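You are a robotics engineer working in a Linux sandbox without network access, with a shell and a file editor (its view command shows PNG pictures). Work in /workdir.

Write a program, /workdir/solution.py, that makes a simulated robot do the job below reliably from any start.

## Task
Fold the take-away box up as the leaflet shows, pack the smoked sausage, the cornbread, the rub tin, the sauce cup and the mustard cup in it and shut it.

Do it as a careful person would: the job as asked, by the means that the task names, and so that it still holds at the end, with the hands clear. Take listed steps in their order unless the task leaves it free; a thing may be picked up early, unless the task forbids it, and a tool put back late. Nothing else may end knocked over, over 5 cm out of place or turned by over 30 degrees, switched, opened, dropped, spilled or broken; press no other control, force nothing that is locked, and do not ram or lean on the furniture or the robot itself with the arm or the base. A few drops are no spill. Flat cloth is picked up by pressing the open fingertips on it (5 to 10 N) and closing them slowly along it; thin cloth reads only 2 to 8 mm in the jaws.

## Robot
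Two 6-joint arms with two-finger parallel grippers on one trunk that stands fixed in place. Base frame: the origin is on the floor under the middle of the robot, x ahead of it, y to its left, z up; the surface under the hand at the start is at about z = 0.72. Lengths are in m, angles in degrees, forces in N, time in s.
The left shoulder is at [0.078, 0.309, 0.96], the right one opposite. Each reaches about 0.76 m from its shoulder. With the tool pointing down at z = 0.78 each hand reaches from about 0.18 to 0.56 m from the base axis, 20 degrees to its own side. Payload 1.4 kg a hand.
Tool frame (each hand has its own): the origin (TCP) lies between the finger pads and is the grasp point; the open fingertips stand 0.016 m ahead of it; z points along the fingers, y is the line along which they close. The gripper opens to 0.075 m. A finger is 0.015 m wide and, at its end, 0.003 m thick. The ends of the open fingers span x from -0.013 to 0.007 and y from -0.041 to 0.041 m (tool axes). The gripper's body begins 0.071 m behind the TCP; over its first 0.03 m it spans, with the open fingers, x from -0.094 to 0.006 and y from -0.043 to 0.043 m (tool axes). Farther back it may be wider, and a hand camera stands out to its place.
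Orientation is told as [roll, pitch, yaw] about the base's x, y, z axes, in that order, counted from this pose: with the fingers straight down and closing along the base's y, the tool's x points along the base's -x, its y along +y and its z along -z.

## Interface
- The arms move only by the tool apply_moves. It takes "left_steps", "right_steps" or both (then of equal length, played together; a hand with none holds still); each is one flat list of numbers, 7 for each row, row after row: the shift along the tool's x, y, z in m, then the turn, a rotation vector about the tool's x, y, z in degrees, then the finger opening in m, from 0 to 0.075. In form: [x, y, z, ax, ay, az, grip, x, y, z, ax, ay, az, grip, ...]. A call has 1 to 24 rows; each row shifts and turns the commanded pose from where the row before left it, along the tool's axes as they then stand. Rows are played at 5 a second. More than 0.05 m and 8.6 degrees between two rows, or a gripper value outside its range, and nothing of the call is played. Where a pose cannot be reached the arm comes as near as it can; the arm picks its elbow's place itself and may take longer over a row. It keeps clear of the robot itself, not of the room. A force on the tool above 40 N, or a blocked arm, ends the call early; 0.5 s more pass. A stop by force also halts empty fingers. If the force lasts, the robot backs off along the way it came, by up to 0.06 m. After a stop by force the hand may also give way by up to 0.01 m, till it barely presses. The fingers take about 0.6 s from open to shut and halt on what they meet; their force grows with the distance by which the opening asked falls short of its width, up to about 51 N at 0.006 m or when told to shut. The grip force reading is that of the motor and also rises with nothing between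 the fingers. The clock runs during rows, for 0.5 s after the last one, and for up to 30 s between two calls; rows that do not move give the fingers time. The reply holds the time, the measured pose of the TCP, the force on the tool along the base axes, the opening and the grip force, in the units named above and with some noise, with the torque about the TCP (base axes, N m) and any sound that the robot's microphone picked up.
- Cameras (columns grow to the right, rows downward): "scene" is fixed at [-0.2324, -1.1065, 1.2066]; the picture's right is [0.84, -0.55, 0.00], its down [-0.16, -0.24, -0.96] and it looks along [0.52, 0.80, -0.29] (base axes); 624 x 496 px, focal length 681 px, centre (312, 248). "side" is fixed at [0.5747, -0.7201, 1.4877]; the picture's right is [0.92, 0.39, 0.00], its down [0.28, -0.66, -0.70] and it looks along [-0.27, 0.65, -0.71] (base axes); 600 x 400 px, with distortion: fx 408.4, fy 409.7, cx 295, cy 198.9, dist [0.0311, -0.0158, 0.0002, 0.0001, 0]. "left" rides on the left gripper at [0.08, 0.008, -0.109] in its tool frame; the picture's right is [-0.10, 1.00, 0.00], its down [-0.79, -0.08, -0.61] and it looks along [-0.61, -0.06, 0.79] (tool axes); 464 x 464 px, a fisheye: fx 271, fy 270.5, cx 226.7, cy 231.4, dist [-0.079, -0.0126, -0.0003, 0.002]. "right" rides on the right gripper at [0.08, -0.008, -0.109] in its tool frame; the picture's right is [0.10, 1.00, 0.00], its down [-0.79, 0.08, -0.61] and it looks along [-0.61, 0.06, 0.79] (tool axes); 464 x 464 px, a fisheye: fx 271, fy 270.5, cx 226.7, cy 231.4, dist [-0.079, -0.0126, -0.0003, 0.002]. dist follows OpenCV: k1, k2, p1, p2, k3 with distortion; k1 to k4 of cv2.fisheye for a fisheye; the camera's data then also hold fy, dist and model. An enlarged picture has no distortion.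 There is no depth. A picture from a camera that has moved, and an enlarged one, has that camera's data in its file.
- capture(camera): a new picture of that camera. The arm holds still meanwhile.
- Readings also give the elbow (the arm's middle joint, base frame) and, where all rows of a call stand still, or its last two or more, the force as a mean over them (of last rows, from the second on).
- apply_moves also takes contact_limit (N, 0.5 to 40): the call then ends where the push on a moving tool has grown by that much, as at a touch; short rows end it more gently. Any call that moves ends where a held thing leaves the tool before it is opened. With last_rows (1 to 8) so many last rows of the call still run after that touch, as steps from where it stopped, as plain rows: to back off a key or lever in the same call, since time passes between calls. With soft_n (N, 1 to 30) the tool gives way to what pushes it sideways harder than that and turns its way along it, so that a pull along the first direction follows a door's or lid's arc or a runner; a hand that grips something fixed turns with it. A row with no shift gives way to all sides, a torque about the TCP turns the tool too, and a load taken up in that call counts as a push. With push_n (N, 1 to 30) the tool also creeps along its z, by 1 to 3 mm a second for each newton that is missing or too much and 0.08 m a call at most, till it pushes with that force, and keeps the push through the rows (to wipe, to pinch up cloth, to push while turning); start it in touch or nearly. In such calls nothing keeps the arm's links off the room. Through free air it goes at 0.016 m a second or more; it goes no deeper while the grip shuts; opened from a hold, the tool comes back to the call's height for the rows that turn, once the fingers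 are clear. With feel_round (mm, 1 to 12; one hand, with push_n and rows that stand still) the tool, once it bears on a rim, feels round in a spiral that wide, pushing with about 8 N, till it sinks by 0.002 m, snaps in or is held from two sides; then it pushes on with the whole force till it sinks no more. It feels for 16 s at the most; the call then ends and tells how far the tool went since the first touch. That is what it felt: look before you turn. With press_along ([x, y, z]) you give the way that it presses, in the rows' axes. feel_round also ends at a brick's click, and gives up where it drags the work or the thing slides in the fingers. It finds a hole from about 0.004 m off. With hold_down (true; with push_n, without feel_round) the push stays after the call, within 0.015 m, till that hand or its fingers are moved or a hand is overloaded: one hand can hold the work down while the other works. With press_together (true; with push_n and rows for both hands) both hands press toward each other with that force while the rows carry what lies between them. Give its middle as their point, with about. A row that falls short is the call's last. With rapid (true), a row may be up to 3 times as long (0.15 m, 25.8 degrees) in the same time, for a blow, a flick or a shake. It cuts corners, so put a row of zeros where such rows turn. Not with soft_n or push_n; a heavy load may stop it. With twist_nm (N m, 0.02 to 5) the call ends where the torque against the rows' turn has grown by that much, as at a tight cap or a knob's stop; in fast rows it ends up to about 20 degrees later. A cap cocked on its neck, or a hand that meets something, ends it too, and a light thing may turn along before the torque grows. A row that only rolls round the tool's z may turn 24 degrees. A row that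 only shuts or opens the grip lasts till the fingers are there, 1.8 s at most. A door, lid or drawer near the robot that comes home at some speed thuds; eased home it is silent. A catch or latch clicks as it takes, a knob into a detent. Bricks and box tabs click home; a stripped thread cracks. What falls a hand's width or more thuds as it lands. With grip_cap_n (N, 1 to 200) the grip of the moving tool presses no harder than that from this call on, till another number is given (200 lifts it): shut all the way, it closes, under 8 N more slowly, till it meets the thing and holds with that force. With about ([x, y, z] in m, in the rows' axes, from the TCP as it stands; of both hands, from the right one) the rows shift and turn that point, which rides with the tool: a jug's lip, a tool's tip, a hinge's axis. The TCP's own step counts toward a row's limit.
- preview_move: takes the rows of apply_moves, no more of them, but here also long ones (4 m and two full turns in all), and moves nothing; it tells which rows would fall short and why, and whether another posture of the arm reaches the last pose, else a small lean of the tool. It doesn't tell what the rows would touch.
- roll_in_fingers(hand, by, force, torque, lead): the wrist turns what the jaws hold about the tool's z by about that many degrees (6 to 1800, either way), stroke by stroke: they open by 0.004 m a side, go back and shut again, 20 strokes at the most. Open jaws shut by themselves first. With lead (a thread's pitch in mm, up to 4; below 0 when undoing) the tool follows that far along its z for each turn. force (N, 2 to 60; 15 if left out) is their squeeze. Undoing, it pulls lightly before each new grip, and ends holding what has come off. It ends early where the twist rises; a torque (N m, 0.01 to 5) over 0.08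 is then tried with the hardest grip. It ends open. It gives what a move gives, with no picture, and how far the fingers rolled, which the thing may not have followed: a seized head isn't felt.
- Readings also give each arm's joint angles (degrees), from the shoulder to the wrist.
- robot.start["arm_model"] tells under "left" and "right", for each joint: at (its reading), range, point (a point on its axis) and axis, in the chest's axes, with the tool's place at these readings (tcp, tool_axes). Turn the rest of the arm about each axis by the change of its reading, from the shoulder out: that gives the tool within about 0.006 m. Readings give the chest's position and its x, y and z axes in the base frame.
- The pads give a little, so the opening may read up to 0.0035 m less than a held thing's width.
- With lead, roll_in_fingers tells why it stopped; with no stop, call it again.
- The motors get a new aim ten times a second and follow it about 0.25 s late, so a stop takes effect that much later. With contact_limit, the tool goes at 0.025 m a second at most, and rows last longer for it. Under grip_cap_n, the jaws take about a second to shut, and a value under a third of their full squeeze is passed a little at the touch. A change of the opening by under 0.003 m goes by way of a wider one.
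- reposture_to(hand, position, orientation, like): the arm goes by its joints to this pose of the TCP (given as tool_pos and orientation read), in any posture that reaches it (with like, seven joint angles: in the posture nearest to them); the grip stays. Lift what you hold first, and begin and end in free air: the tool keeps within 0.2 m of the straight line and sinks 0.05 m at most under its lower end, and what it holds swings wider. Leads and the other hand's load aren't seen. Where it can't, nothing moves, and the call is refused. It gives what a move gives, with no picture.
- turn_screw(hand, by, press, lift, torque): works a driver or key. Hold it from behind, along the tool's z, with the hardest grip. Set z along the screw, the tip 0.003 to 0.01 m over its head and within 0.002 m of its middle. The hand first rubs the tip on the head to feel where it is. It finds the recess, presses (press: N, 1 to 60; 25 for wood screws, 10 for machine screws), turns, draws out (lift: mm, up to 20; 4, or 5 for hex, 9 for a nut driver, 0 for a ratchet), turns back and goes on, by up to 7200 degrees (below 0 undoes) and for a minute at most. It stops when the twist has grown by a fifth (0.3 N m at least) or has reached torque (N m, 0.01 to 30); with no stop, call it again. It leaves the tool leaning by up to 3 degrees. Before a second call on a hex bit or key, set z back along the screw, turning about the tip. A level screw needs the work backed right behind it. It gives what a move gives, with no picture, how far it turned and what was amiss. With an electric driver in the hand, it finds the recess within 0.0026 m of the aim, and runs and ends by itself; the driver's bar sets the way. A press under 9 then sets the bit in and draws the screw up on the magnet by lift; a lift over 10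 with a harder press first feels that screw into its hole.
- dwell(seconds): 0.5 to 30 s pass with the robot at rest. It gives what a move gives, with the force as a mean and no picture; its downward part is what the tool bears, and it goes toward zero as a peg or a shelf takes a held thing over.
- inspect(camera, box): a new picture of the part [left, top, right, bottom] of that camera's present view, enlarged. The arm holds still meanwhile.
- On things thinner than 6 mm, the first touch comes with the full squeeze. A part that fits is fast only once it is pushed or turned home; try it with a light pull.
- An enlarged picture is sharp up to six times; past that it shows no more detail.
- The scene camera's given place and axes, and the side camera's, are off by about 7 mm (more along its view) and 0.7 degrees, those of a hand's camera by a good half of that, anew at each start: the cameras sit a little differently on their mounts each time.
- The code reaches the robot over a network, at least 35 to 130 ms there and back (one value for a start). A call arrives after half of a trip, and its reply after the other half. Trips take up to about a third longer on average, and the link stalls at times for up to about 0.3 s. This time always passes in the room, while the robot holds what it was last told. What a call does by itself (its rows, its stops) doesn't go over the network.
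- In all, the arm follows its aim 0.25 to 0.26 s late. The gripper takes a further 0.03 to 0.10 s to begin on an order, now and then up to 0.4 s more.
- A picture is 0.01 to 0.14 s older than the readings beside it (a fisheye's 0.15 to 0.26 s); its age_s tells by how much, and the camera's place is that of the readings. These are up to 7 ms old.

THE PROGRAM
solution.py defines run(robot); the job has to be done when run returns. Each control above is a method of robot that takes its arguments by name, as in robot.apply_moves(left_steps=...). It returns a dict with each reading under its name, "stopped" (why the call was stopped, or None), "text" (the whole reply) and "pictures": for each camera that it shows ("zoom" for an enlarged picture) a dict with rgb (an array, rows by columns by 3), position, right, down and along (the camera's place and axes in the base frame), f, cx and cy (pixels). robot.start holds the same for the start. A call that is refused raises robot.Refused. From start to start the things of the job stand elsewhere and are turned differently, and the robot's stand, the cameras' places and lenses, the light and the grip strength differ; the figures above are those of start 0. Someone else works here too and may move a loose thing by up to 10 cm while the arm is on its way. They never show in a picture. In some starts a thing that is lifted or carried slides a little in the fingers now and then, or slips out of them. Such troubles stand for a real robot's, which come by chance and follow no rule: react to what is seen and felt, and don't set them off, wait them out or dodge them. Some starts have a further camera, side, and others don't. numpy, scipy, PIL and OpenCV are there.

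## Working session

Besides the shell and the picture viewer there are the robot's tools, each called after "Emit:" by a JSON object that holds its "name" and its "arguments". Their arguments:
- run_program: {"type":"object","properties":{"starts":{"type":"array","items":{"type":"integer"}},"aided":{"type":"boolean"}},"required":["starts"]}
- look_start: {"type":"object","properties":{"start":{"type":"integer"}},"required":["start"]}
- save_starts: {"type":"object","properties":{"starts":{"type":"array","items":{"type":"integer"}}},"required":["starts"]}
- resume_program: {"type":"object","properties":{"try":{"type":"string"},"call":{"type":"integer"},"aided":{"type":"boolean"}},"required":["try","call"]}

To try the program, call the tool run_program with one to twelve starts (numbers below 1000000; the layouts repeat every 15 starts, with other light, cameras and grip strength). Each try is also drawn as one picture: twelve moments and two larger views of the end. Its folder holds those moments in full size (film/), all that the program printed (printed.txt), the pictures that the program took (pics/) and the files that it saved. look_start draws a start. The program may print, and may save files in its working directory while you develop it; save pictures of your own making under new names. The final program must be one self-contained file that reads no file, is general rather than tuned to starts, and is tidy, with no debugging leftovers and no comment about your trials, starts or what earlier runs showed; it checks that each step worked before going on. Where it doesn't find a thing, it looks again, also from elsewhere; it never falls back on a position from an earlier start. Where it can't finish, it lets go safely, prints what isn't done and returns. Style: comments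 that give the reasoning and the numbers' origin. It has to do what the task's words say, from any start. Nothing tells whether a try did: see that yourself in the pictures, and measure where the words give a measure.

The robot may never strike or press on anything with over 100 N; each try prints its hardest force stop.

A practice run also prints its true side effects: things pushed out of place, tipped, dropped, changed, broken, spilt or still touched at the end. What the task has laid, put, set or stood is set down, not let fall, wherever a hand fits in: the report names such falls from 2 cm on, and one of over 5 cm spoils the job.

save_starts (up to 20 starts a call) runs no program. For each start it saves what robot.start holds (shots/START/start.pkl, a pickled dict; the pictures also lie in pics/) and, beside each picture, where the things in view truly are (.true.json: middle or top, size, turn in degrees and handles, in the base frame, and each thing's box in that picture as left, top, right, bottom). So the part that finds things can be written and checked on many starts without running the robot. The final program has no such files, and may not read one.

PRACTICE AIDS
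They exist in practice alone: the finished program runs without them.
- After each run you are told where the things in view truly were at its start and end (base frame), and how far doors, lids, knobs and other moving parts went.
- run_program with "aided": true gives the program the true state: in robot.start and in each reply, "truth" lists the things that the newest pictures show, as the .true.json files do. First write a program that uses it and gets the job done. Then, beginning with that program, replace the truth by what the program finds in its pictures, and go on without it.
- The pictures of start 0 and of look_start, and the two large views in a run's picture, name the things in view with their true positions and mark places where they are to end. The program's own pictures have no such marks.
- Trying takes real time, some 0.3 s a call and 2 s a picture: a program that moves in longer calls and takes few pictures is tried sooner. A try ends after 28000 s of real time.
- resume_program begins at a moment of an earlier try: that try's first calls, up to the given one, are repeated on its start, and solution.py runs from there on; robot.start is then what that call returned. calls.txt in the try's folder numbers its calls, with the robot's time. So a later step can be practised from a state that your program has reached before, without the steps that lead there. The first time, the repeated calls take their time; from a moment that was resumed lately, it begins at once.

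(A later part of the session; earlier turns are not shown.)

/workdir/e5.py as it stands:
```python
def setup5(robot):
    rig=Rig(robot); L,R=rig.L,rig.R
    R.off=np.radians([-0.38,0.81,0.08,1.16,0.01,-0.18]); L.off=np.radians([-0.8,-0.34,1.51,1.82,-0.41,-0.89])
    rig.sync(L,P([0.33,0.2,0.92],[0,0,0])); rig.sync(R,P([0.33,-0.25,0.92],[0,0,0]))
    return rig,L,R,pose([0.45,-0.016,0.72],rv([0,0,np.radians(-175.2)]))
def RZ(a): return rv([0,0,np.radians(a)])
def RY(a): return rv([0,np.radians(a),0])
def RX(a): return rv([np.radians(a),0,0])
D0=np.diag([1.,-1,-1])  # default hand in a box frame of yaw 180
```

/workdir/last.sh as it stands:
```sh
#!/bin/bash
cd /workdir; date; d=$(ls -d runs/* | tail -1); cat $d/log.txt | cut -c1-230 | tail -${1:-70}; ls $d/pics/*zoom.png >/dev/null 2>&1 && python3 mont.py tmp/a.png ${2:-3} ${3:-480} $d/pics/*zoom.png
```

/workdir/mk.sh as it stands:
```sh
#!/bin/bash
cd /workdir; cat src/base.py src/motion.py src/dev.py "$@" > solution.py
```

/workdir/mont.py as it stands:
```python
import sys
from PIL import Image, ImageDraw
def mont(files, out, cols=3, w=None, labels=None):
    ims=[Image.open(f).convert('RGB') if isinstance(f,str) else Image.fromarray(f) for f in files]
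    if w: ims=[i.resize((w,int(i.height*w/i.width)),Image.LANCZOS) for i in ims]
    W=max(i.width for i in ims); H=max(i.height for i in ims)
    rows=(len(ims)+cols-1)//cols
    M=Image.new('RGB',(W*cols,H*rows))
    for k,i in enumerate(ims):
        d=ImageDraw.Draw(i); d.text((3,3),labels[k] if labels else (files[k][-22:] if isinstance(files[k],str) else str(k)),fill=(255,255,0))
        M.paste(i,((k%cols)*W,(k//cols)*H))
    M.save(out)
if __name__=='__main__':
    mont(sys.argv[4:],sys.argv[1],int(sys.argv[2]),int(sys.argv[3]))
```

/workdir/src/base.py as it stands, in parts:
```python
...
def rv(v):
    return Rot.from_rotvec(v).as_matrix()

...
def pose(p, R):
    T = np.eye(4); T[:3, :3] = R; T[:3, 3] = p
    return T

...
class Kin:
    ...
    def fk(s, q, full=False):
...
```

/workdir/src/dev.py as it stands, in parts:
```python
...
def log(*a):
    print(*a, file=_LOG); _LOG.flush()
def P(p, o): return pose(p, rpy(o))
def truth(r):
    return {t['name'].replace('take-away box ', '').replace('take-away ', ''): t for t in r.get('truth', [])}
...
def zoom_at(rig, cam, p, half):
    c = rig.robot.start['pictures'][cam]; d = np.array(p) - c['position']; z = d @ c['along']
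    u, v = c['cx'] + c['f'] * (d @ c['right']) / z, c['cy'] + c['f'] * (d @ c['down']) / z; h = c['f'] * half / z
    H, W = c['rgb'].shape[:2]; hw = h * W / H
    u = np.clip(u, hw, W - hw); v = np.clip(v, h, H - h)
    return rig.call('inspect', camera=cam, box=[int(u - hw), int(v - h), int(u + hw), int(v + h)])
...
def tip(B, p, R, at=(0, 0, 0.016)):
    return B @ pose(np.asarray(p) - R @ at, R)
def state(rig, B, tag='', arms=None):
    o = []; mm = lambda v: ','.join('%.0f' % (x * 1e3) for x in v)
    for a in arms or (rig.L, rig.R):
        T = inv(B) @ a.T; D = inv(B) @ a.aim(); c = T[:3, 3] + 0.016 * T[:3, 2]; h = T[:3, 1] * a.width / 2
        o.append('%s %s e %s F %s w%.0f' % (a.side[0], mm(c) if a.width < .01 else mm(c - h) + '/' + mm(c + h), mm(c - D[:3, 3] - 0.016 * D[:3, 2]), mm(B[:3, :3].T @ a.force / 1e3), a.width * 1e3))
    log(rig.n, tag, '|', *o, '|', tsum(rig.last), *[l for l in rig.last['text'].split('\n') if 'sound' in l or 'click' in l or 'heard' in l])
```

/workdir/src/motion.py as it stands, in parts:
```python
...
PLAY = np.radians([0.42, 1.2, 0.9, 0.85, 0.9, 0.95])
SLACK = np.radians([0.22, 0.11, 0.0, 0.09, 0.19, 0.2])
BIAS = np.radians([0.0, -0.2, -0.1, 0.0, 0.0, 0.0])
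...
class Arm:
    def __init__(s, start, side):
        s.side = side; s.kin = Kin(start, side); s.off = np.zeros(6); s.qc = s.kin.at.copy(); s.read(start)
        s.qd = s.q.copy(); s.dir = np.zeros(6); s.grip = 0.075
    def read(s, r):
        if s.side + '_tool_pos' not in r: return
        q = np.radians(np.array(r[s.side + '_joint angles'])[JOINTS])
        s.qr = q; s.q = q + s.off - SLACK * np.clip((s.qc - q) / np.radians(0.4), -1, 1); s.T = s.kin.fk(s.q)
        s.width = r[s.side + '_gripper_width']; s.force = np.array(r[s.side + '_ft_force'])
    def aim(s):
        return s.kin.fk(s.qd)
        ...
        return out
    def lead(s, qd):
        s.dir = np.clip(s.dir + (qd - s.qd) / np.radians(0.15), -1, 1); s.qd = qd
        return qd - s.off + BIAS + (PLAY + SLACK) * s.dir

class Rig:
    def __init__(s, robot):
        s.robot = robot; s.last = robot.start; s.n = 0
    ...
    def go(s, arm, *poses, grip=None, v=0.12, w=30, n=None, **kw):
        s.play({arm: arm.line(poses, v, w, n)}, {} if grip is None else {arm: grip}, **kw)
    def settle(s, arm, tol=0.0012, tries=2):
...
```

Emit:
{"name": "run_program", "arguments": {"starts": [5], "aided": true}}

```text
start 5: the program ran to its end; ended at 63 s after 68 calls; force stops 0; side effects: sampler is still touched; picture: runs/013_start5/film.png
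truly, at the start (base frame, m): take-away box middle [0.45, -0.016, 0.721], turned -175.0 degrees; smoked sausage middle [0.361, 0.318, 0.739], turned 168.0 degrees; take-away box inside top [0.45, -0.018, 0.723], turned -175.0 degrees; cornbread middle [0.479, 0.293, 0.741], turned 78.0 degrees; rub tin middle [0.501, -0.447, 0.739], turned -97.0 degrees; sauce cup middle [0.332, -0.426, 0.742], turned -97.0 degrees; mustard cup middle [0.416, -0.437, 0.742], turned -97.0 degrees; take-away box right lid wing middle [0.352, -0.255, 0.721], turned to 0.0 degrees (shut 90.0, open 0.0); take-away box lid flap middle [0.478, -0.347, 0.721], turned to 0.0 degrees (shut 90.0, open 0.0); take-away box lid middle [0.469, -0.242, 0.721], turned to 0.0 degrees (shut 90.0, open 0.0); sauce board middle [0.416, -0.437, 0.724], turned -97.0 degrees; take-away box right front ear middle [0.313, 0.087, 0.721], turned to -0.0 degrees (shut 90.0, open 0.0); take-away box right back ear middle [0.332, -0.142, 0.721], turned to 0.0 degrees (shut 90.0, open 0.0); take-away box right side middle [0.322, -0.027, 0.721], turned to 0.0 degrees (shut 90.0, open 0.0); take-away box back wall middle [0.46, -0.132, 0.721], turned to -0.0 degrees (shut 90.0, open 0.0); take-away box left lid wing middle [0.587, -0.235, 0.721], turned to 0.0 degrees (shut 90.0, open 0.0)
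truly, at the end (base frame, m): take-away box middle [0.46, -0.005, 0.721], turned -175.0 degrees; smoked sausage middle [0.361, 0.318, 0.739], turned 168.0 degrees; take-away box inside top [0.46, -0.006, 0.723], turned -175.0 degrees; cornbread middle [0.479, 0.293, 0.741], turned 78.0 degrees; rub tin middle [0.501, -0.447, 0.739], turned -97.0 degrees; sauce cup middle [0.332, -0.426, 0.742], turned -97.0 degrees; mustard cup middle [0.416, -0.437, 0.742], turned -97.0 degrees; take-away box front wall middle [0.45, 0.111, 0.722], turned to 0.0 degrees (shut 90.0, open 0.0); take-away box wall top middle [0.447, 0.141, 0.722], turned to -0.1 degrees (shut 90.0, open 0.0); take-away box back wall middle [0.47, -0.12, 0.721], turned to 0.1 degrees (shut 90.0, open 0.0); take-away box inner wall middle [0.445, 0.17, 0.722], turned to 0.1 degrees (shut 90.0, open 0.0); take-away box left side middle [0.587, 0.006, 0.722], turned to 0.1 degrees (shut 90.0, open 0.0); take-away box right side middle [0.332, -0.015, 0.722], turned to 0.1 degrees (shut 90.0, open 0.0); take-away box left back ear middle [0.597, -0.108, 0.722], turned to 0.4 degrees (shut 90.0, open 0.0); take-away box left front ear middle [0.578, 0.121, 0.722], turned to -0.0 degrees (shut 90.0, open 0.0); take-away box right front ear middle [0.322, 0.099, 0.722], turned to -0.0 degrees (shut 90.0, open 0.0)
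truly, parts that move: take-away box right lid wing turns from 90 (shut) to 0 (open) degrees: 0 at the start, 0 to 0 on the way, 0 at the end; take-away box lid flap turns from 90 (shut) to 0 (open) degrees: 0 at the start, 0 to 0 on the way, 0 at the end; take-away box lid turns from 90 (shut) to 0 (open) degrees: 0 at the start, -0.1 to 0 on the way, -0.1 at the end; take-away box right front ear turns from 90 (shut) to 0 (open) degrees: -0 at the start, -0 to -0 on the way, -0 at the end; take-away box right back ear turns from 90 (shut) to 0 (open) degrees: 0 at the start, 0 to 0.1 on the way, 0.1 at the end; take-away box right side turns from 90 (shut) to 0 (open) degrees: 0 at the start, 0 to 0.1 on the way, 0.1 at the end; take-away box back wall turns from 90 (shut) to 0 (open) degrees: -0 at the start, -0 to 0.1 on the way, 0.1 at the end; take-away box left lid wing turns from 90 (shut) to 0 (open) degrees: 0 at the start, 0 to 0 on the way, 0 at the end
```

```bash
cd /workdir && ./last.sh
```

```text
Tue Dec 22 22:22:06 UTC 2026
4 hold | r -45,23,1/30,23,1 e -7,-7,46 F 6,7,21 w75 |  B 0.457 -0.009 0.721 -175 t0
8 t=12 | l -3,-134,28/-2,-207,13 e -3,1,1 F -0,-0,1 w75 |  B 0.457 -0.008 0.721 -175 t0
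9 down | l -0,-135,17/0,-209,2 e 0,-1,3 F -0,0,3 w75 |  B 0.457 -0.008 0.721 -175 t0
10 in -0.195 | l 1,-120,18/1,-194,2 e 1,1,3 F 2,-1,1 w75 |  B 0.457 -0.008 0.721 -175 t0
11 in -0.18 | l -0,-107,18/-0,-181,2 e -0,-1,3 F 2,-1,2 w75 |  B 0.457 -0.008 0.721 -175 t0
13 up 0.003 | l 1,-107,18/1,-180,3 e 1,0,-0 F 1,-0,-1 w75 |  B 0.457 -0.008 0.721 -175 t0
14 up 0.007 | l 1,-107,20/2,-180,4 e 1,-0,-3 F -0,-0,-2 w75 |  B 0.457 -0.008 0.721 -175 t0
15 up 0.011 | l -2,-106,25/-2,-179,10 e -2,1,-1 F -2,0,-0 w75 |  B 0.457 -0.008 0.721 -175 t0
16 up 0.015 | l 0,-107,27/1,-180,12 e 0,0,-3 F -0,0,-2 w75 |  B 0.458 -0.008 0.721 -175 t0
17 up 0.02 | l -0,-106,33/0,-180,17 e -0,0,-3 F -1,1,-0 w75 |  B 0.458 -0.008 0.721 -175 t0
18 up 0.028 | l 2,-107,41/2,-181,25 e 2,-1,-3 F 0,0,-1 w75 |  B 0.458 -0.008 0.721 -175 t0
24 t=35 | l -3,-147,55/-3,-208,12 e -3,-0,0 F 2,0,2 w75 |  B 0.458 -0.007 0.721 -175 t0
25 down | l -4,-147,45/-5,-208,2 e -4,-0,3 F 1,-1,2 w75 |  B 0.458 -0.007 0.721 -175 t0
26 in -0.195 | l -2,-132,46/-3,-193,3 e -3,2,4 F 2,-1,0 w75 |  B 0.458 -0.007 0.721 -175 t0
27 in -0.18 | l -4,-120,46/-4,-181,3 e -4,-1,4 F 2,-1,3 w75 |  B 0.458 -0.007 0.721 -175 t0
29 up 0.003 | l -0,-119,46/0,-181,4 e 0,-1,0 F 1,-1,-0 w75 |  B 0.458 -0.007 0.721 -175 t0
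30 up 0.007 | l 1,-119,47/2,-181,4 e 1,-1,-3 F -0,-0,-3 w75 |  B 0.458 -0.007 0.721 -175 t0
31 up 0.011 | l 0,-118,53/1,-180,10 e 0,0,-1 F -1,-1,-1 w75 |  B 0.458 -0.007 0.721 -175 t0
32 up 0.015 | l 0,-118,56/1,-180,13 e 1,0,-2 F 0,0,-2 w75 |  B 0.458 -0.006 0.721 -175 t0
33 up 0.02 | l 1,-118,60/2,-180,17 e 2,-0,-3 F 1,-1,-2 w75 |  B 0.459 -0.006 0.721 -175 t0
34 up 0.028 | l 1,-118,69/2,-180,27 e 2,0,-2 F -0,-0,-0 w75 |  B 0.459 -0.006 0.721 -175 t0
40 t=12 | l 1,-135,27/0,-208,11 e 0,-0,-1 F 2,-0,-0 w75 |  B 0.459 -0.006 0.721 -175 t0
41 down | l 0,-135,18/-0,-208,2 e 0,-0,3 F 0,1,0 w75 |  B 0.459 -0.006 0.721 -175 t0
42 in -0.195 | l -0,-123,17/-1,-197,2 e -1,-2,3 F 2,-2,2 w75 |  B 0.459 -0.006 0.721 -175 t0
43 in -0.16 | l 2,-87,17/2,-161,3 e 2,-1,3 F 3,-1,2 w75 |  B 0.459 -0.006 0.721 -175 t0
45 up 0.003 | l -2,-86,20/-2,-159,5 e -2,1,2 F 1,0,-1 w75 |  B 0.459 -0.006 0.721 -175 t0
46 up 0.007 | l -0,-86,21/-0,-160,7 e -0,0,-1 F 1,-0,-0 w75 |  B 0.459 -0.006 0.721 -175 t0
47 up 0.011 | l 2,-87,21/2,-161,7 e 2,-1,-5 F -1,-0,-1 w75 |  B 0.459 -0.006 0.721 -175 t0
48 up 0.015 | l 1,-87,26/1,-161,11 e 1,-0,-4 F -1,-1,-1 w75 |  B 0.459 -0.006 0.721 -175 t0
49 up 0.02 | l 2,-87,31/2,-161,17 e 2,-1,-4 F -1,-0,-1 w75 |  B 0.459 -0.006 0.721 -175 t0
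50 up 0.028 | l 2,-87,39/2,-161,25 e 2,-1,-4 F -0,-1,-1 w75 |  B 0.459 -0.005 0.721 -175 t0
56 t=35 | l -3,-147,56/-3,-208,13 e -3,-0,1 F 2,0,1 w75 |  B 0.459 -0.005 0.721 -175 t0
57 down | l -1,-148,45/-1,-209,2 e -1,-1,3 F 2,-0,1 w75 |  B 0.459 -0.005 0.721 -175 t0
58 in -0.195 | l -1,-130,47/-2,-191,3 e -1,4,4 F 2,-0,2 w75 |  B 0.460 -0.005 0.721 -175 t0
59 in -0.16 | l -3,-98,47/-4,-159,4 e -3,1,5 F 2,-1,1 w75 |  B 0.460 -0.005 0.721 -175 t0
61 up 0.003 | l -1,-96,47/-1,-158,4 e -1,2,1 F -1,-0,-1 w75 |  B 0.460 -0.005 0.721 -175 t0
62 up 0.007 | l 1,-96,48/1,-157,5 e 1,3,-2 F 0,-0,-2 w75 |  B 0.460 -0.005 0.721 -175 t0
63 up 0.011 | l 0,-96,53/0,-157,10 e 0,3,-1 F -0,0,-1 w75 |  B 0.460 -0.005 0.721 -175 t0
64 up 0.015 | l 2,-96,55/2,-158,12 e 2,2,-3 F -1,0,-1 w75 |  B 0.460 -0.005 0.721 -175 t0
65 up 0.02 | l 2,-96,61/2,-158,18 e 2,2,-2 F -0,-0,-1 w75 |  B 0.460 -0.005 0.721 -175 t0
66 up 0.028 | l 3,-97,68/3,-158,25 e 3,2,-3 F -1,0,-2 w75 |  B 0.460 -0.005 0.721 -175 t0
```

View /workdir/tmp/a.png

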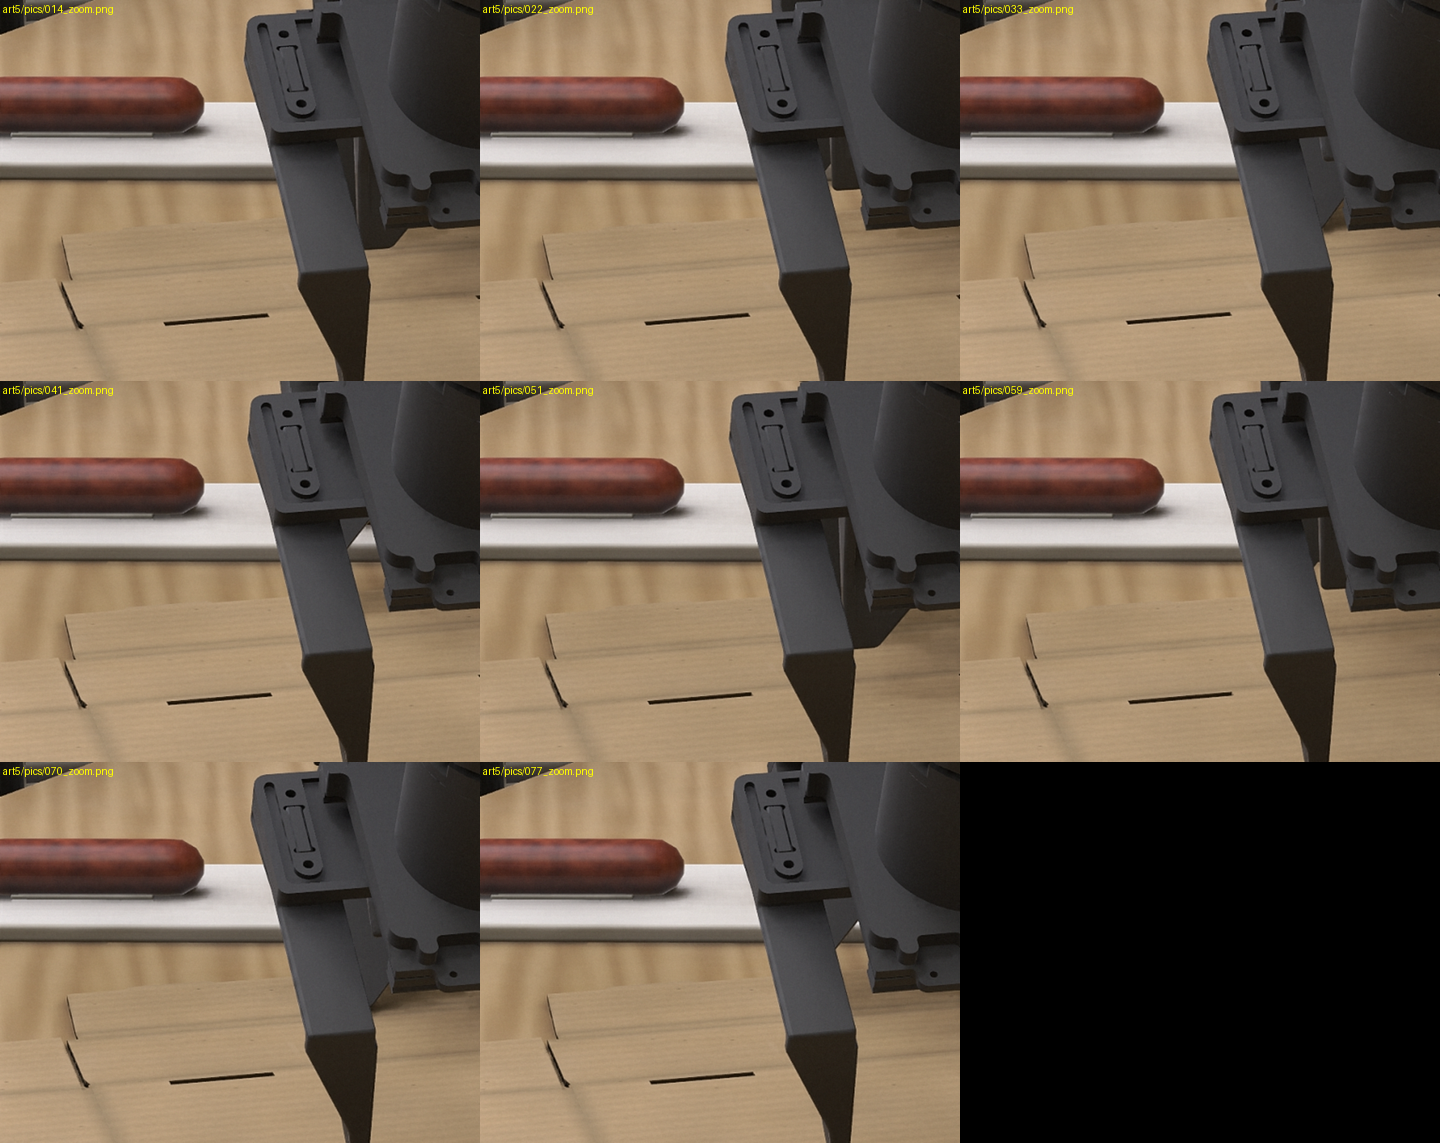

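```bash
cd /workdir && cat >> src/dev.py <<'E'
def boxB(rig):
    b = truth(rig.last)['box']
    return pose([*b['centre'][:2], 0.72], rv([0, 0, np.radians(b['yaw'])]))
def jl(rig, a):
    T, J, _ = a.kin.fk(a.qr, True); tau = J.T @ np.r_[a.force, rig.last[a.side + '_wrist_torque']]
    log('   dq', np.degrees(a.qc - a.qr).round(2), 'tau', tau.round(2), 'kp', (-tau / (a.qc - a.qr)).round(0))
E
cat > t5.py <<'E'
def run(robot):
  try:
    rig,L,R,B=setup5(robot)
    snap=lambda y=0.17: zoom_at(rig,'scene',B[:3,3]+[-0.08,y,0.02],0.06)
    S=lambda t='': state(rig,B,t,[L])
    RH=RX(-30)@RZ(90)@D0
    rig.go(R,tip(B,[0.0,0.03,0.05],RH)); rig.go(R,tip(B,[0.0,0.03,0.0],RH),tip(B,[-0.015,0.015,-0.045],RH),v=0.05); state(rig,B,'hold',[R]); jl(rig,R)
    def f(y,z,t,x=0.02):
        Rr=RX(t)@D0
        return tip(B,[x,y,z],Rr,at=(0,-0.0375*np.sign(Rr[1,1]),0.016))
    for t,over in ((12,0.02),(35,0.02),(12,0.04),(35,0.04)):
        rig.go(L,f(-0.215,0.04,t)); B=boxB(rig); rig.go(L,f(-0.212,0.012,t)); rig.settle(L); S('t=%d'%t)
        rig.go(L,f(-0.212,-0.002,t),v=0.04); S('down')
        for y in (-0.195,-0.2+over): rig.go(L,f(y,-0.002,t),v=0.03); S('in %g'%y)
        jl(rig,L)
        snap()
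        for z in (0.003,0.008,0.013,0.02,0.028):
            rig.go(L,f(y,z,t),v=0.03); S('up %g'%z)
        snap()
        if max(abs(truth(rig.last).get(n,{'now':0})['now']) for n in ('inner wall','front wall','wall top'))>5: break
        rig.go(L,f(y,0.04,t))
  except Exception as e: log('EXC',repr(e))
E
./mk.sh e5.py t5.py
```

```text
(no output)
```

Emit:
{"name": "run_program", "arguments": {"starts": [5], "aided": true}}

```text
start 5: the program ran to its end; ended at 61 s after 64 calls; force stops 0; side effects: sampler is still touched; picture: runs/014_start5/film.png
truly, at the start (base frame, m): take-away box middle [0.45, -0.016, 0.721], turned -175.0 degrees; smoked sausage middle [0.361, 0.318, 0.739], turned 168.0 degrees; take-away box inside top [0.45, -0.018, 0.723], turned -175.0 degrees; cornbread middle [0.479, 0.293, 0.741], turned 78.0 degrees; rub tin middle [0.501, -0.447, 0.739], turned -97.0 degrees; sauce cup middle [0.332, -0.426, 0.742], turned -97.0 degrees; mustard cup middle [0.416, -0.437, 0.742], turned -97.0 degrees; take-away box right lid wing middle [0.352, -0.255, 0.721], turned to 0.0 degrees (shut 90.0, open 0.0); take-away box lid flap middle [0.478, -0.347, 0.721], turned to 0.0 degrees (shut 90.0, open 0.0); take-away box lid middle [0.469, -0.242, 0.721], turned to 0.0 degrees (shut 90.0, open 0.0); sauce board middle [0.416, -0.437, 0.724], turned -97.0 degrees; take-away box right front ear middle [0.313, 0.087, 0.721], turned to -0.0 degrees (shut 90.0, open 0.0); take-away box right back ear middle [0.332, -0.142, 0.721], turned to 0.0 degrees (shut 90.0, open 0.0); take-away box right side middle [0.322, -0.027, 0.721], turned to 0.0 degrees (shut 90.0, open 0.0); take-away box back wall middle [0.46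, -0.132, 0.721], turned to -0.0 degrees (shut 90.0, open 0.0); take-away box left lid wing middle [0.587, -0.235, 0.721], turned to 0.0 degrees (shut 90.0, open 0.0)
truly, at the end (base frame, m): take-away box middle [0.47, 0.002, 0.721], turned -177.0 degrees; smoked sausage middle [0.361, 0.318, 0.739], turned 168.0 degrees; take-away box inside top [0.47, 0.0, 0.723], turned -177.0 degrees; cornbread middle [0.479, 0.293, 0.741], turned 78.0 degrees; rub tin middle [0.501, -0.447, 0.739], turned -97.0 degrees; sauce cup middle [0.332, -0.426, 0.742], turned -97.0 degrees; mustard cup middle [0.416, -0.437, 0.742], turned -97.0 degrees; take-away box wall top middle [0.462, 0.148, 0.722], turned to 0.9 degrees (shut 90.0, open 0.0); take-away box front wall middle [0.463, 0.118, 0.722], turned to 0.2 degrees (shut 90.0, open 0.0); take-away box inner wall middle [0.46, 0.177, 0.723], turned to 1.0 degrees (shut 90.0, open 0.0); take-away box back wall middle [0.477, -0.113, 0.721], turned to 0.1 degrees (shut 90.0, open 0.0); take-away box left side middle [0.598, 0.009, 0.722], turned to 0.1 degrees (shut 90.0, open 0.0); take-away box left back ear middle [0.604, -0.105, 0.722], turned to 0.1 degrees (shut 90.0, open 0.0); take-away box right front ear middle [0.336, 0.11, 0.722], turned to -0.0 degrees (shut 90.0, open 0.0); take-away box right side middle [0.342, -0.005, 0.722], turned to 0.1 degrees (shut 90.0, open 0.0); take-away box left front ear middle [0.591, 0.124, 0.722], turned to -0.0 degrees (shut 90.0, open 0.0)
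truly, parts that move: take-away box right lid wing turns from 90 (shut) to 0 (open) degrees: 0 at the start, 0 to 0 on the way, 0 at the end; take-away box lid flap turns from 90 (shut) to 0 (open) degrees: 0 at the start, 0 to 0 on the way, 0 at the end; take-away box lid turns from 90 (shut) to 0 (open) degrees: 0 at the start, -0.1 to 0 on the way, -0.1 at the end; take-away box right front ear turns from 90 (shut) to 0 (open) degrees: -0 at the start, -0 to -0 on the way, -0 at the end; take-away box right back ear turns from 90 (shut) to 0 (open) degrees: 0 at the start, 0 to 0.2 on the way, 0.2 at the end; take-away box right side turns from 90 (shut) to 0 (open) degrees: 0 at the start, 0 to 0.1 on the way, 0.1 at the end; take-away box back wall turns from 90 (shut) to 0 (open) degrees: -0 at the start, -0 to 0.1 on the way, 0.1 at the end; take-away box left lid wing turns from 90 (shut) to 0 (open) degrees: 0 at the start, 0 to 0 on the way, 0 at the end
```

```bash
cd /workdir && ./last.sh 70 4 360
```

```text
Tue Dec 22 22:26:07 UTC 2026
4 hold | r -62,13,1/13,11,1 e -10,-3,46 F 5,7,19 w75 |  B 0.468 -0.001 0.721 -177 t0
   dq [ 1.13  6.22  0.12 -5.59  1.82 -0.23] tau [-1.51 -7.25 -1.99  1.04 -0.3   0.1 ] kp [ 76.  67. 959.  11.   9.  25.]
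8 t=12 | l 23,-138,27/23,-211,11 e 3,1,-1 F 0,-1,1 w75 |  B 0.468 0.000 0.721 -177 t0
9 down | l 21,-135,16/21,-209,0 e 1,3,2 F -1,0,1 w75 |  B 0.468 0.000 0.721 -177 t0
10 in -0.195 | l 19,-130,14/19,-204,0 e -1,-9,2 F 3,-3,1 w75 |  B 0.468 0.000 0.721 -177 t0
11 in -0.18 | l 20,-129,10/21,-203,-0 e 1,-23,-1 F 3,-5,1 w75 |  B 0.468 0.000 0.721 -177 t0
   dq [ 1.82  1.38 -1.41 -0.6  -2.65  2.02] tau [-1.55  0.53  1.47  1.08  0.66 -0.31] kp [ 49. -22.  60. 102.  14.   9.]
13 up 0.003 | l 20,-129,10/21,-203,0 e 1,-23,-5 F -1,-4,-1 w75 |  B 0.468 0.000 0.721 -177 t0
14 up 0.008 | l 23,-129,12/24,-204,2 e 4,-23,-8 F -0,-4,-2 w75 |  B 0.468 0.000 0.721 -177 t0
15 up 0.013 | l 25,-111,22/25,-185,10 e 5,-5,-5 F 0,-1,-0 w75 |  B 0.468 0.000 0.721 -177 t0
16 up 0.02 | l 21,-111,29/21,-185,16 e 1,-4,-5 F -0,-0,-1 w75 |  B 0.469 0.000 0.721 -177 t0
17 up 0.028 | l 21,-111,37/21,-185,25 e 1,-4,-5 F -0,0,-2 w75 |  B 0.469 0.000 0.721 -177 t0
23 t=35 | l 19,-150,55/20,-211,11 e -1,1,-1 F -2,0,-1 w75 |  B 0.469 0.001 0.721 -177 t0
24 down | l 22,-151,42/21,-212,-1 e 1,0,1 F -0,-1,2 w75 |  B 0.469 0.001 0.721 -177 t0
25 in -0.195 | l 19,-147,41/21,-208,-1 e -0,-13,1 F -1,-6,9 w75 |  B 0.469 0.001 0.721 -177 t0
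26 in -0.18 | l 17,-143,38/20,-207,-1 e -1,-26,-1 F -0,-9,10 w75 |  B 0.469 0.001 0.721 -177 t0
   dq [ 2.87  1.63  0.12 -3.32 -2.1   1.35] tau [-3.39 -3.73 -1.52  0.38  0.74 -0.1 ] kp [ 68. 131. 718.   7.  20.   4.]
28 up 0.003 | l 17,-139,37/20,-203,-1 e -2,-22,-6 F -2,-6,0 w75 |  B 0.469 0.001 0.721 -177 t0
29 up 0.008 | l 18,-139,38/20,-203,-0 e -1,-22,-11 F -2,-5,-1 w75 |  B 0.469 0.001 0.721 -177 t0
30 up 0.013 | l 22,-126,46/23,-190,7 e 3,-8,-8 F -1,-1,-1 w75 |  B 0.469 0.001 0.721 -177 t0
31 up 0.02 | l 23,-120,54/23,-183,14 e 3,-2,-8 F -1,-1,-2 w75 |  B 0.469 0.001 0.721 -177 t0
32 up 0.028 | l 22,-121,62/23,-184,22 e 2,-3,-7 F 1,1,-1 w75 |  B 0.469 0.001 0.721 -177 t0
38 t=12 | l 20,-138,28/19,-212,12 e -1,0,0 F 2,-1,1 w75 |  B 0.469 0.001 0.721 -177 t0
39 down | l 21,-139,16/20,-212,0 e 1,-0,2 F 1,-0,0 w75 |  B 0.469 0.001 0.721 -177 t0
40 in -0.195 | l 20,-130,14/20,-204,0 e 0,-9,1 F 3,-3,1 w75 |  B 0.469 0.001 0.721 -177 t0
41 in -0.16 | l 20,-127,6/21,-201,0 e 1,-41,-2 F 2,-9,1 w75 |  B 0.469 0.001 0.721 -177 t0
   dq [ 2.58  1.42 -1.6  -1.99 -5.51  2.91] tau [-2.99  0.62  1.63  1.18  1.31 -0.45] kp [ 67. -25.  58.  34.  14.   9.]
43 up 0.003 | l 21,-127,6/22,-202,0 e 2,-41,-8 F 0,-8,-1 w75 |  B 0.469 0.001 0.721 -177 t0
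44 up 0.008 | l 21,-127,6/22,-202,1 e 2,-41,-12 F -0,-7,-1 w75 |  B 0.469 0.001 0.721 -177 t0
45 up 0.013 | l 24,-123,11/25,-197,5 e 4,-37,-12 F 0,-2,-2 w75 | fw=1 B 0.469 0.001 0.721 -177 t0
46 up 0.02 | l 24,-89,29/23,-163,16 e 3,-3,-5 F 1,0,-2 w75 | fw=1 B 0.470 0.002 0.721 -177 t0
47 up 0.028 | l 23,-89,36/22,-163,24 e 2,-2,-6 F -0,1,-1 w75 | fw=1 B 0.470 0.002 0.721 -177 t0
53 t=35 | l 17,-150,56/16,-211,13 e -3,0,1 F 2,0,1 w75 | fw=1 B 0.470 0.002 0.721 -177 t0
54 down | l 14,-150,45/13,-211,2 e -6,1,4 F -0,1,1 w75 | fw=1 B 0.470 0.002 0.721 -177 t0
55 in -0.195 | l 17,-142,41/17,-204,-1 e -3,-9,1 F -1,-4,3 w75 |  B 0.470 0.002 0.721 -177 t0
56 in -0.16 | l 14,-135,34/17,-201,-1 e -5,-39,-3 F 2,-11,9 w75 |  B 0.470 0.002 0.721 -177 t0
   dq [ 3.44  1.75 -0.16 -5.17 -5.    2.7 ] tau [-3.94 -2.64 -0.05  1.11  1.23 -0.36] kp [ 66.  87. -19.  12.  14.   8.]
58 up 0.003 | l 14,-134,34/16,-201,-0 e -5,-38,-8 F -0,-9,3 w75 |  B 0.470 0.002 0.721 -177 t0
59 up 0.008 | l 14,-134,34/16,-201,0 e -5,-38,-12 F -2,-10,0 w75 |  B 0.470 0.002 0.721 -177 t0
60 up 0.013 | l 14,-134,35/17,-201,1 e -5,-38,-17 F -3,-9,-2 w75 |  B 0.470 0.002 0.721 -177 t0
61 up 0.02 | l 14,-134,44/17,-201,10 e -4,-38,-14 F -2,-9,-1 w75 | fw=3 iw=2 wt=2 B 0.470 0.002 0.721 -177 t0
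62 up 0.028 | l 23,-102,63/23,-166,24 e 3,-5,-6 F -1,1,-1 w75 | iw=1 wt=1 B 0.470 0.002 0.721 -177 t0
```

```bash
cd /workdir
cat t3.py; cat runs/010_start5/log.txt | cut -c1-200 | tail -40
```

```text
def run(robot):
    rig=Rig(robot); L,R=rig.L,rig.R; rng=np.random.default_rng(1)
    b=truth(robot.start)['box']['centre']
    rig.sync(L,P([0.33,0.38,0.92],[0,0,0])); rig.sync(R,P([0.33,-0.38,0.92],[0,0,0]))
    data=[]
    for arm,sg in ((R,-1),(L,1)):
        k=0
        while k<30:
            if k%3==2:
                T=arm.kin.fk(arm.qd+np.radians(rng.choice([-1.5,1.5],6)))
            else:
                T=pose([b[0]+rng.uniform(-.12,.05),b[1]+rng.uniform(-.08,.08)+sg*0.05,rng.uniform(.82,.88)],rv([0,0,np.radians(rng.uniform(-50,50)-sg*30)])@rpy([rng.uniform(-25,25)-sg*10,rng.uniform(-35,8),0])@rv([0,0,np.radians(rng.uniform(-50,50))]))
            try: p=arm.line([T],0.2,35)
            except RuntimeError: continue
            if (np.array(p)<arm.kin.lim[:,0]+0.06).any() or (np.array(p)>arm.kin.lim[:,1]-0.06).any() or p[-1][2]<0.4: continue
            rig.play({arm:p+[p[-1]]*2}); k+=1
            r=rig.call('capture',camera=arm.side); data.append((arm.side,arm.q.copy(),arm.qc.copy(),arm.T.copy(),r['pictures'][arm.side]))
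        rig.go(arm,P([0.33,sg*0.38,0.92],[0,0,0]))
    pickle.dump((robot.start,data),open('cal.pkl','wb'))
4 hold | r -18,-2,1/57,-3,1 e -0,-2,36 F 9,5,19 w75 |  B 0.451 -0.016 0.721 -175 t0
8 t=10 | l 18,-131,29/18,-204,15 e -2,1,1 F 0,0,0 w75 |  B 0.451 -0.015 0.721 -175 t0
9 down | l 22,-130,15/22,-204,2 e 2,1,2 F -0,-1,1 w75 |  B 0.451 -0.015 0.721 -175 t0
10 in -0.19 | l 22,-118,15/22,-192,2 e 2,-2,3 F 2,-2,2 w75 |  B 0.452 -0.015 0.721 -175 t0
11 in -0.175 | l 21,-105,14/21,-180,2 e 1,-4,2 F 3,-2,1 w75 |  B 0.452 -0.015 0.721 -175 t0
12 in -0.16 | l 21,-91,13/21,-165,2 e 1,-5,2 F 1,-2,1 w75 |  B 0.452 -0.015 0.721 -175 t0
15 up 0.004 | l 20,-90,14/21,-165,3 e 1,-4,-2 F 0,-1,-1 w75 |  B 0.452 -0.015 0.721 -175 t0
16 up 0.008 | l 21,-91,15/21,-165,4 e 1,-5,-5 F -1,-1,-1 w75 |  B 0.452 -0.015 0.721 -175 t0
17 up 0.012 | l 21,-90,19/21,-165,8 e 1,-4,-5 F -0,-1,-1 w75 |  B 0.452 -0.015 0.721 -175 t0
18 up 0.02 | l 20,-90,28/20,-164,17 e -0,-4,-4 F -0,1,-1 w75 |  B 0.452 -0.015 0.721 -175 t0
19 up 0.03 | l 19,-90,39/20,-164,28 e -0,-4,-3 F 0,0,-1 w75 |  B 0.452 -0.015 0.721 -175 t0
25 t=35 | l 19,-142,58/18,-203,14 e -2,2,-0 F -0,0,-2 w75 |  B 0.452 -0.015 0.721 -175 t0
26 down | l 17,-142,45/17,-203,2 e -3,2,2 F 0,0,1 w75 |  B 0.452 -0.015 0.721 -175 t0
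27 in -0.19 | l 18,-128,46/17,-189,2 e -2,1,4 F 2,-1,3 w75 |  B 0.452 -0.014 0.721 -175 t0
28 in -0.175 | l 16,-115,45/16,-177,3 e -4,-1,3 F 2,-1,2 w75 |  B 0.452 -0.014 0.721 -175 t0
29 in -0.16 | l 15,-102,44/15,-164,2 e -5,-4,3 F 3,-3,3 w75 |  B 0.453 -0.014 0.721 -175 t0
32 up 0.004 | l 15,-100,45/15,-163,3 e -5,-2,-1 F 0,-1,-0 w75 |  B 0.453 -0.014 0.721 -175 t0
33 up 0.008 | l 19,-101,46/19,-163,4 e -1,-3,-5 F -1,-0,-2 w75 |  B 0.453 -0.014 0.721 -175 t0
34 up 0.012 | l 19,-101,50/20,-163,8 e -1,-3,-4 F 0,-1,-2 w75 |  B 0.453 -0.014 0.721 -175 t0
35 up 0.02 | l 19,-101,59/19,-163,17 e -1,-3,-4 F 0,0,-2 w75 |  B 0.453 -0.014 0.721 -175 t0
36 up 0.03 | l 20,-100,69/20,-162,27 e -0,-2,-4 F 1,-0,-1 w75 |  B 0.453 -0.014 0.721 -175 t0
42 t=58 | l 20,-164,79/20,-204,15 e 0,1,0 F 3,1,2 w75 |  B 0.453 -0.014 0.721 -175 t0
43 down | l 16,-163,78/14,-201,13 e -5,3,14 F 2,2,6 w75 |  B 0.453 -0.014 0.721 -175 t0
44 in -0.19 | l 20,-147,74/18,-184,9 e -1,5,11 F -1,-0,-0 w75 |  B 0.453 -0.014 0.721 -175 t0
45 in -0.175 | l 19,-135,68/18,-174,4 e -1,1,5 F -1,-1,-0 w75 |  B 0.453 -0.014 0.721 -175 t0
46 in -0.16 | l 21,-118,67/20,-158,3 e 0,2,4 F -1,-2,-1 w75 |  B 0.453 -0.014 0.721 -175 t0
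49 up 0.004 | l 21,-118,67/20,-158,3 e 1,2,-1 F -3,0,-1 w75 |  B 0.453 -0.014 0.721 -175 t0
50 up 0.008 | l 23,-118,68/24,-158,4 e 3,2,-4 F -2,0,-2 w75 |  B 0.453 -0.014 0.721 -175 t0
51 up 0.012 | l 23,-119,72/24,-159,8 e 4,1,-4 F -2,-0,-1 w75 |  B 0.453 -0.014 0.721 -175 t0
52 up 0.02 | l 23,-118,81/23,-158,17 e 3,2,-3 F -1,0,-2 w75 |  B 0.453 -0.014 0.721 -175 t0
53 up 0.03 | l 23,-118,91/23,-158,28 e 3,2,-2 F -2,-0,-1 w75 |  B 0.453 -0.014 0.721 -175 t0
```

```bash
cd /workdir && python3 - <<'E'
s=open('src/motion.py').read()
s=s.replace("BIAS = ","STIFF = np.array([67, 67, 60, 11, 14, 8.5])\nBIAS = ",1)
s=s.replace("s.grip = 0.075\n","s.grip = 0.075; s.push = np.zeros(3); s.at = np.array([0, 0, 0.016]); s.bend = np.zeros(6)\n",1)
s=s.replace("""    def lead(s, qd):
        s.dir = np.clip(s.dir + (qd - s.qd) / np.radians(0.15), -1, 1); s.qd = qd
        return qd - s.off + BIAS + (PLAY + SLACK) * s.dir
""","""    def lead(s, qd):
        s.dir = np.clip(s.dir + (qd - s.qd) / np.radians(0.15), -1, 1); s.qd = qd
        T, J, _ = s.kin.fk(qd, True)
        s.bend = J.T @ np.r_[s.push, np.cross(T[:3, :3] @ s.at, s.push)] / STIFF
        return qd - s.off + BIAS + (PLAY + SLACK) * s.dir + s.bend
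""")
open('src/motion.py','w').write(s)
E
cat > t6.py <<'E'
def run(robot):
  try:
    rig,L,R,B=setup5(robot)
    snap=lambda: zoom_at(rig,'scene',B[:3,3]+[-0.11,0,0.02],0.06)
    S=lambda t='': (state(rig,B,t,[R]),log('      g',rig.last['right_gripper_force'],truth(rig.last)['right side']['now']))
    def f(x,z,t,w,y=0.0):
        Rr=RY(t)@RZ(90)@D0
        R.at=np.array([0,-w/2*np.sign(Rr[0,1]),0.016])
        return tip(B,[x,y,z],Rr,at=R.at)
    rig.go(L,P([0.33,0.35,0.92],[0,0,0]))
    for cap,press in ((8,15),(14,25),(14,25)):
        rig.go(R,f(0.086,0.04,0,.075),grip=.075); B=boxB(rig); rig.go(R,f(0.086,0.012,0,.075)); rig.settle(R); S('above')
        rig.go(R,f(0.086,0.001,2,.075),v=0.04); S('down')
        R.push=np.array([0,0,-press*.6]); R.at[1]*=0.3; rig.go(R,R.aim(),n=2); S('press')
        R.push=np.array([0,0,-press]); rig.go(R,f(0.086,0.001,2,.069),n=4,grip=0.0,grip_cap_n=cap); S('shut')
        snap()
        for t in (-3,-7,-12,-18):
            rig.go(R,f(0.086,0.001,t,R.width),n=2); S('roll %d'%t)
            if R.width<.04: break
        snap()
        R.push=np.zeros(3); rig.go(R,R.aim(),n=2,grip=0.075); rig.go(R,f(0.086,0.04,0,.075)); S('off')
  except Exception as e: log('EXC',repr(e))
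E
./mk.sh e5.py t6.py
```

```text
(no output)
```

Emit:
{"name": "run_program", "arguments": {"starts": [5], "aided": true}}

```text
start 5: the program ran to its end; ended at 51 s after 48 calls; force stops 0; side effects: none; picture: runs/015_start5/film.png
truly, at the start (base frame, m): take-away box middle [0.45, -0.016, 0.721], turned -175.0 degrees; smoked sausage middle [0.361, 0.318, 0.739], turned 168.0 degrees; take-away box inside top [0.45, -0.018, 0.723], turned -175.0 degrees; cornbread middle [0.479, 0.293, 0.741], turned 78.0 degrees; rub tin middle [0.501, -0.447, 0.739], turned -97.0 degrees; sauce cup middle [0.332, -0.426, 0.742], turned -97.0 degrees; mustard cup middle [0.416, -0.437, 0.742], turned -97.0 degrees; take-away box right lid wing middle [0.352, -0.255, 0.721], turned to 0.0 degrees (shut 90.0, open 0.0); take-away box lid flap middle [0.478, -0.347, 0.721], turned to 0.0 degrees (shut 90.0, open 0.0); take-away box lid middle [0.469, -0.242, 0.721], turned to 0.0 degrees (shut 90.0, open 0.0); sauce board middle [0.416, -0.437, 0.724], turned -97.0 degrees; take-away box right front ear middle [0.313, 0.087, 0.721], turned to -0.0 degrees (shut 90.0, open 0.0); take-away box right back ear middle [0.332, -0.142, 0.721], turned to 0.0 degrees (shut 90.0, open 0.0); take-away box right side middle [0.322, -0.027, 0.721], turned to 0.0 degrees (shut 90.0, open 0.0); take-away box back wall middle [0.46, -0.132, 0.721], turned to -0.0 degrees (shut 90.0, open 0.0); take-away box left lid wing middle [0.587, -0.235, 0.721], turned to 0.0 degrees (shut 90.0, open 0.0)
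truly, at the end (base frame, m): take-away box middle [0.445, -0.017, 0.721], turned -175.0 degrees; smoked sausage middle [0.361, 0.318, 0.739], turned 168.0 degrees; take-away box inside top [0.446, -0.019, 0.723], turned -175.0 degrees; cornbread middle [0.479, 0.293, 0.741], turned 78.0 degrees; rub tin middle [0.501, -0.447, 0.739], turned -97.0 degrees; sauce cup middle [0.332, -0.426, 0.742], turned -97.0 degrees; mustard cup middle [0.416, -0.437, 0.742], turned -97.0 degrees; take-away box right side middle [0.318, -0.029, 0.727], turned to 12.2 degrees (shut 90.0, open 0.0); take-away box right back ear middle [0.329, -0.143, 0.727], turned to 0.1 degrees (shut 90.0, open 0.0); take-away box right front ear middle [0.308, 0.086, 0.727], turned to 0.0 degrees (shut 90.0, open 0.0); take-away box back wall middle [0.456, -0.132, 0.722], turned to 0.0 degrees (shut 90.0, open 0.0); take-away box front wall middle [0.434, 0.098, 0.722], turned to 0.0 degrees (shut 90.0, open 0.0); take-away box wall top middle [0.432, 0.128, 0.722], turned to -0.0 degrees (shut 90.0, open 0.0); serving board middle [0.405, 0.308, 0.725], turned 78.0 degrees; take-away box inner wall middle [0.429, 0.157, 0.722], turned to -0.0 degrees (shut 90.0, open 0.0); take-away box right lid wing middle [0.35, -0.257, 0.722], turned to 0.0 degrees (shut 90.0, open 0.0)
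truly, parts that move: take-away box right lid wing turns from 90 (shut) to 0 (open) degrees: 0 at the start, 0 to 0 on the way, 0 at the end; take-away box lid flap turns from 90 (shut) to 0 (open) degrees: 0 at the start, 0 to 0 on the way, 0 at the end; take-away box lid turns from 90 (shut) to 0 (open) degrees: 0 at the start, 0 to 0 on the way, 0 at the end; take-away box right front ear turns from 90 (shut) to 0 (open) degrees: -0 at the start, -0 to -0 on the way, 0 at the end; take-away box right back ear turns from 90 (shut) to 0 (open) degrees: 0 at the start, 0 to 0.1 on the way, 0.1 at the end; take-away box right side turns from 90 (shut) to 0 (open) degrees: 0 at the start, 0 to 36.6 on the way, 12.2 at the end; take-away box back wall turns from 90 (shut) to 0 (open) degrees: -0 at the start, -0 to 0.1 on the way, 0 at the end; take-away box left lid wing turns from 90 (shut) to 0 (open) degrees: 0 at the start, 0 to 0 on the way, 0 at the end
```

```bash
cd /workdir && ./last.sh 70 3 480
```

```text
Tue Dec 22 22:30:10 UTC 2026
7 above | r 84,1,10/159,1,10 e -2,1,-2 F -1,1,-1 w75 |  B 0.450 -0.016 0.721 -175 t0
      g 0.1 0.0
8 down | r 87,1,3/162,1,1 e 1,1,2 F 0,0,1 w75 |  B 0.450 -0.016 0.721 -175 t0
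      g 0.0 0.0
9 press | r 87,1,1/161,1,-2 e 1,1,-0 F -2,-1,13 w75 |  B 0.450 -0.016 0.721 -175 t0
      g 0.1 0.0
10 shut | r 91,1,-0/162,0,-2 e 6,0,-1 F 4,-2,18 w71 |  B 0.450 -0.016 0.721 -175 t0
      g 8.7 0.5
12 roll -3 | r 91,1,-1/162,1,3 e 5,1,-2 F 3,-0,17 w71 | rs=7 B 0.450 -0.016 0.721 -175 t0
      g 7.6 6.8
13 roll -7 | r 91,0,-0/161,0,8 e 5,0,-2 F 4,0,17 w71 | rs=12 B 0.450 -0.016 0.721 -175 t0
      g 6.0 12.3
14 roll -12 | r 94,1,-1/145,1,10 e -1,1,-4 F 1,-0,16 w53 |  B 0.448 -0.016 0.721 -175 t0
      g 0.1 0.1
15 roll -18 | r 95,0,-1/126,0,9 e -0,0,-5 F 1,0,14 w33 |  B 0.446 -0.016 0.721 -175 t0
      g 0.1 0.1
18 off | r 93,1,40/168,2,42 e 7,2,1 F -2,-1,-1 w75 |  B 0.446 -0.016 0.721 -175 t0
      g 0.0 0.1
22 above | r 86,-2,12/161,-2,12 e 0,-2,0 F 1,1,1 w75 |  B 0.446 -0.016 0.721 -175 t0
      g 0.1 0.1
23 down | r 89,3,2/163,3,0 e 2,3,2 F -0,-0,2 w75 |  B 0.446 -0.016 0.721 -175 t0
      g 0.0 0.1
24 press | r 89,2,-0/163,2,-3 e 3,2,-1 F -2,-0,20 w75 |  B 0.446 -0.016 0.721 -175 t0
      g 0.2 0.0
25 shut | r 94,4,-6/166,4,-7 e 10,4,-6 F 3,-4,27 w72 |  B 0.446 -0.016 0.721 -175 t0
      g 12.4 0.3
27 roll -3 | r 94,4,-4/166,4,-1 e 8,4,-5 F 3,-2,28 w72 | rs=6 B 0.446 -0.016 0.721 -175 t0
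      g 11.1 5.8
28 roll -7 | r 93,3,-4/164,3,5 e 7,3,-5 F 3,-3,29 w71 | rs=12 B 0.446 -0.016 0.721 -175 t0
      g 9.4 11.7
29 roll -12 | r 92,2,-4/161,2,12 e 6,2,-4 F 3,-2,29 w71 | rs=20 B 0.446 -0.016 0.721 -175 t0
      g 12.0 19.6
30 roll -18 | r 91,2,-3/157,2,19 e 4,2,-4 F 2,-1,29 w70 | rs=28 B 0.446 -0.016 0.721 -175 t0
      g 13.6 28.3
33 off | r 94,1,39/169,2,41 e 8,2,-0 F -1,-2,-0 w75 | rs=8 B 0.446 -0.017 0.721 -175 t0
      g 0.0 8.0
37 above | r 85,1,12/159,0,12 e -2,1,0 F -0,0,1 w75 | rs=8 B 0.446 -0.017 0.721 -175 t0
      g 0.0 8.0
38 down | r 87,1,4/162,1,2 e 1,1,3 F 0,-0,1 w75 | rs=8 B 0.446 -0.017 0.721 -175 t0
      g 0.1 8.0
39 press | r 89,-0,-0/163,-0,-3 e 3,-0,-1 F -3,-2,20 w74 | rs=8 B 0.446 -0.017 0.721 -175 t0
      g 0.0 8.0
40 shut | r 96,4,-7/168,4,-7 e 11,4,-7 F 4,-3,28 w72 | rs=9 B 0.445 -0.017 0.721 -175 t0
      g 9.6 8.8
42 roll -3 | r 94,2,-4/165,2,0 e 8,2,-5 F 4,-2,29 w71 | rs=15 B 0.445 -0.017 0.721 -175 t0
      g 13.0 14.7
43 roll -7 | r 94,2,-4/164,2,5 e 7,2,-5 F 3,-2,29 w71 | rs=20 B 0.445 -0.017 0.721 -175 t0
      g 12.2 20.0
44 roll -12 | r 93,1,-3/161,1,12 e 6,1,-4 F 3,-2,29 w70 | rs=28 B 0.445 -0.017 0.721 -175 t0
      g 14.4 27.6
45 roll -18 | r 91,1,-3/156,1,19 e 4,1,-4 F 1,-2,27 w68 | rs=36 B 0.445 -0.017 0.721 -175 t0
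      g 7.3 36.4
48 off | r 93,-1,39/168,0,41 e 7,-0,0 F -3,-2,-1 w74 | rs=12 B 0.445 -0.017 0.721 -175 t0
      g 0.1 12.2
```

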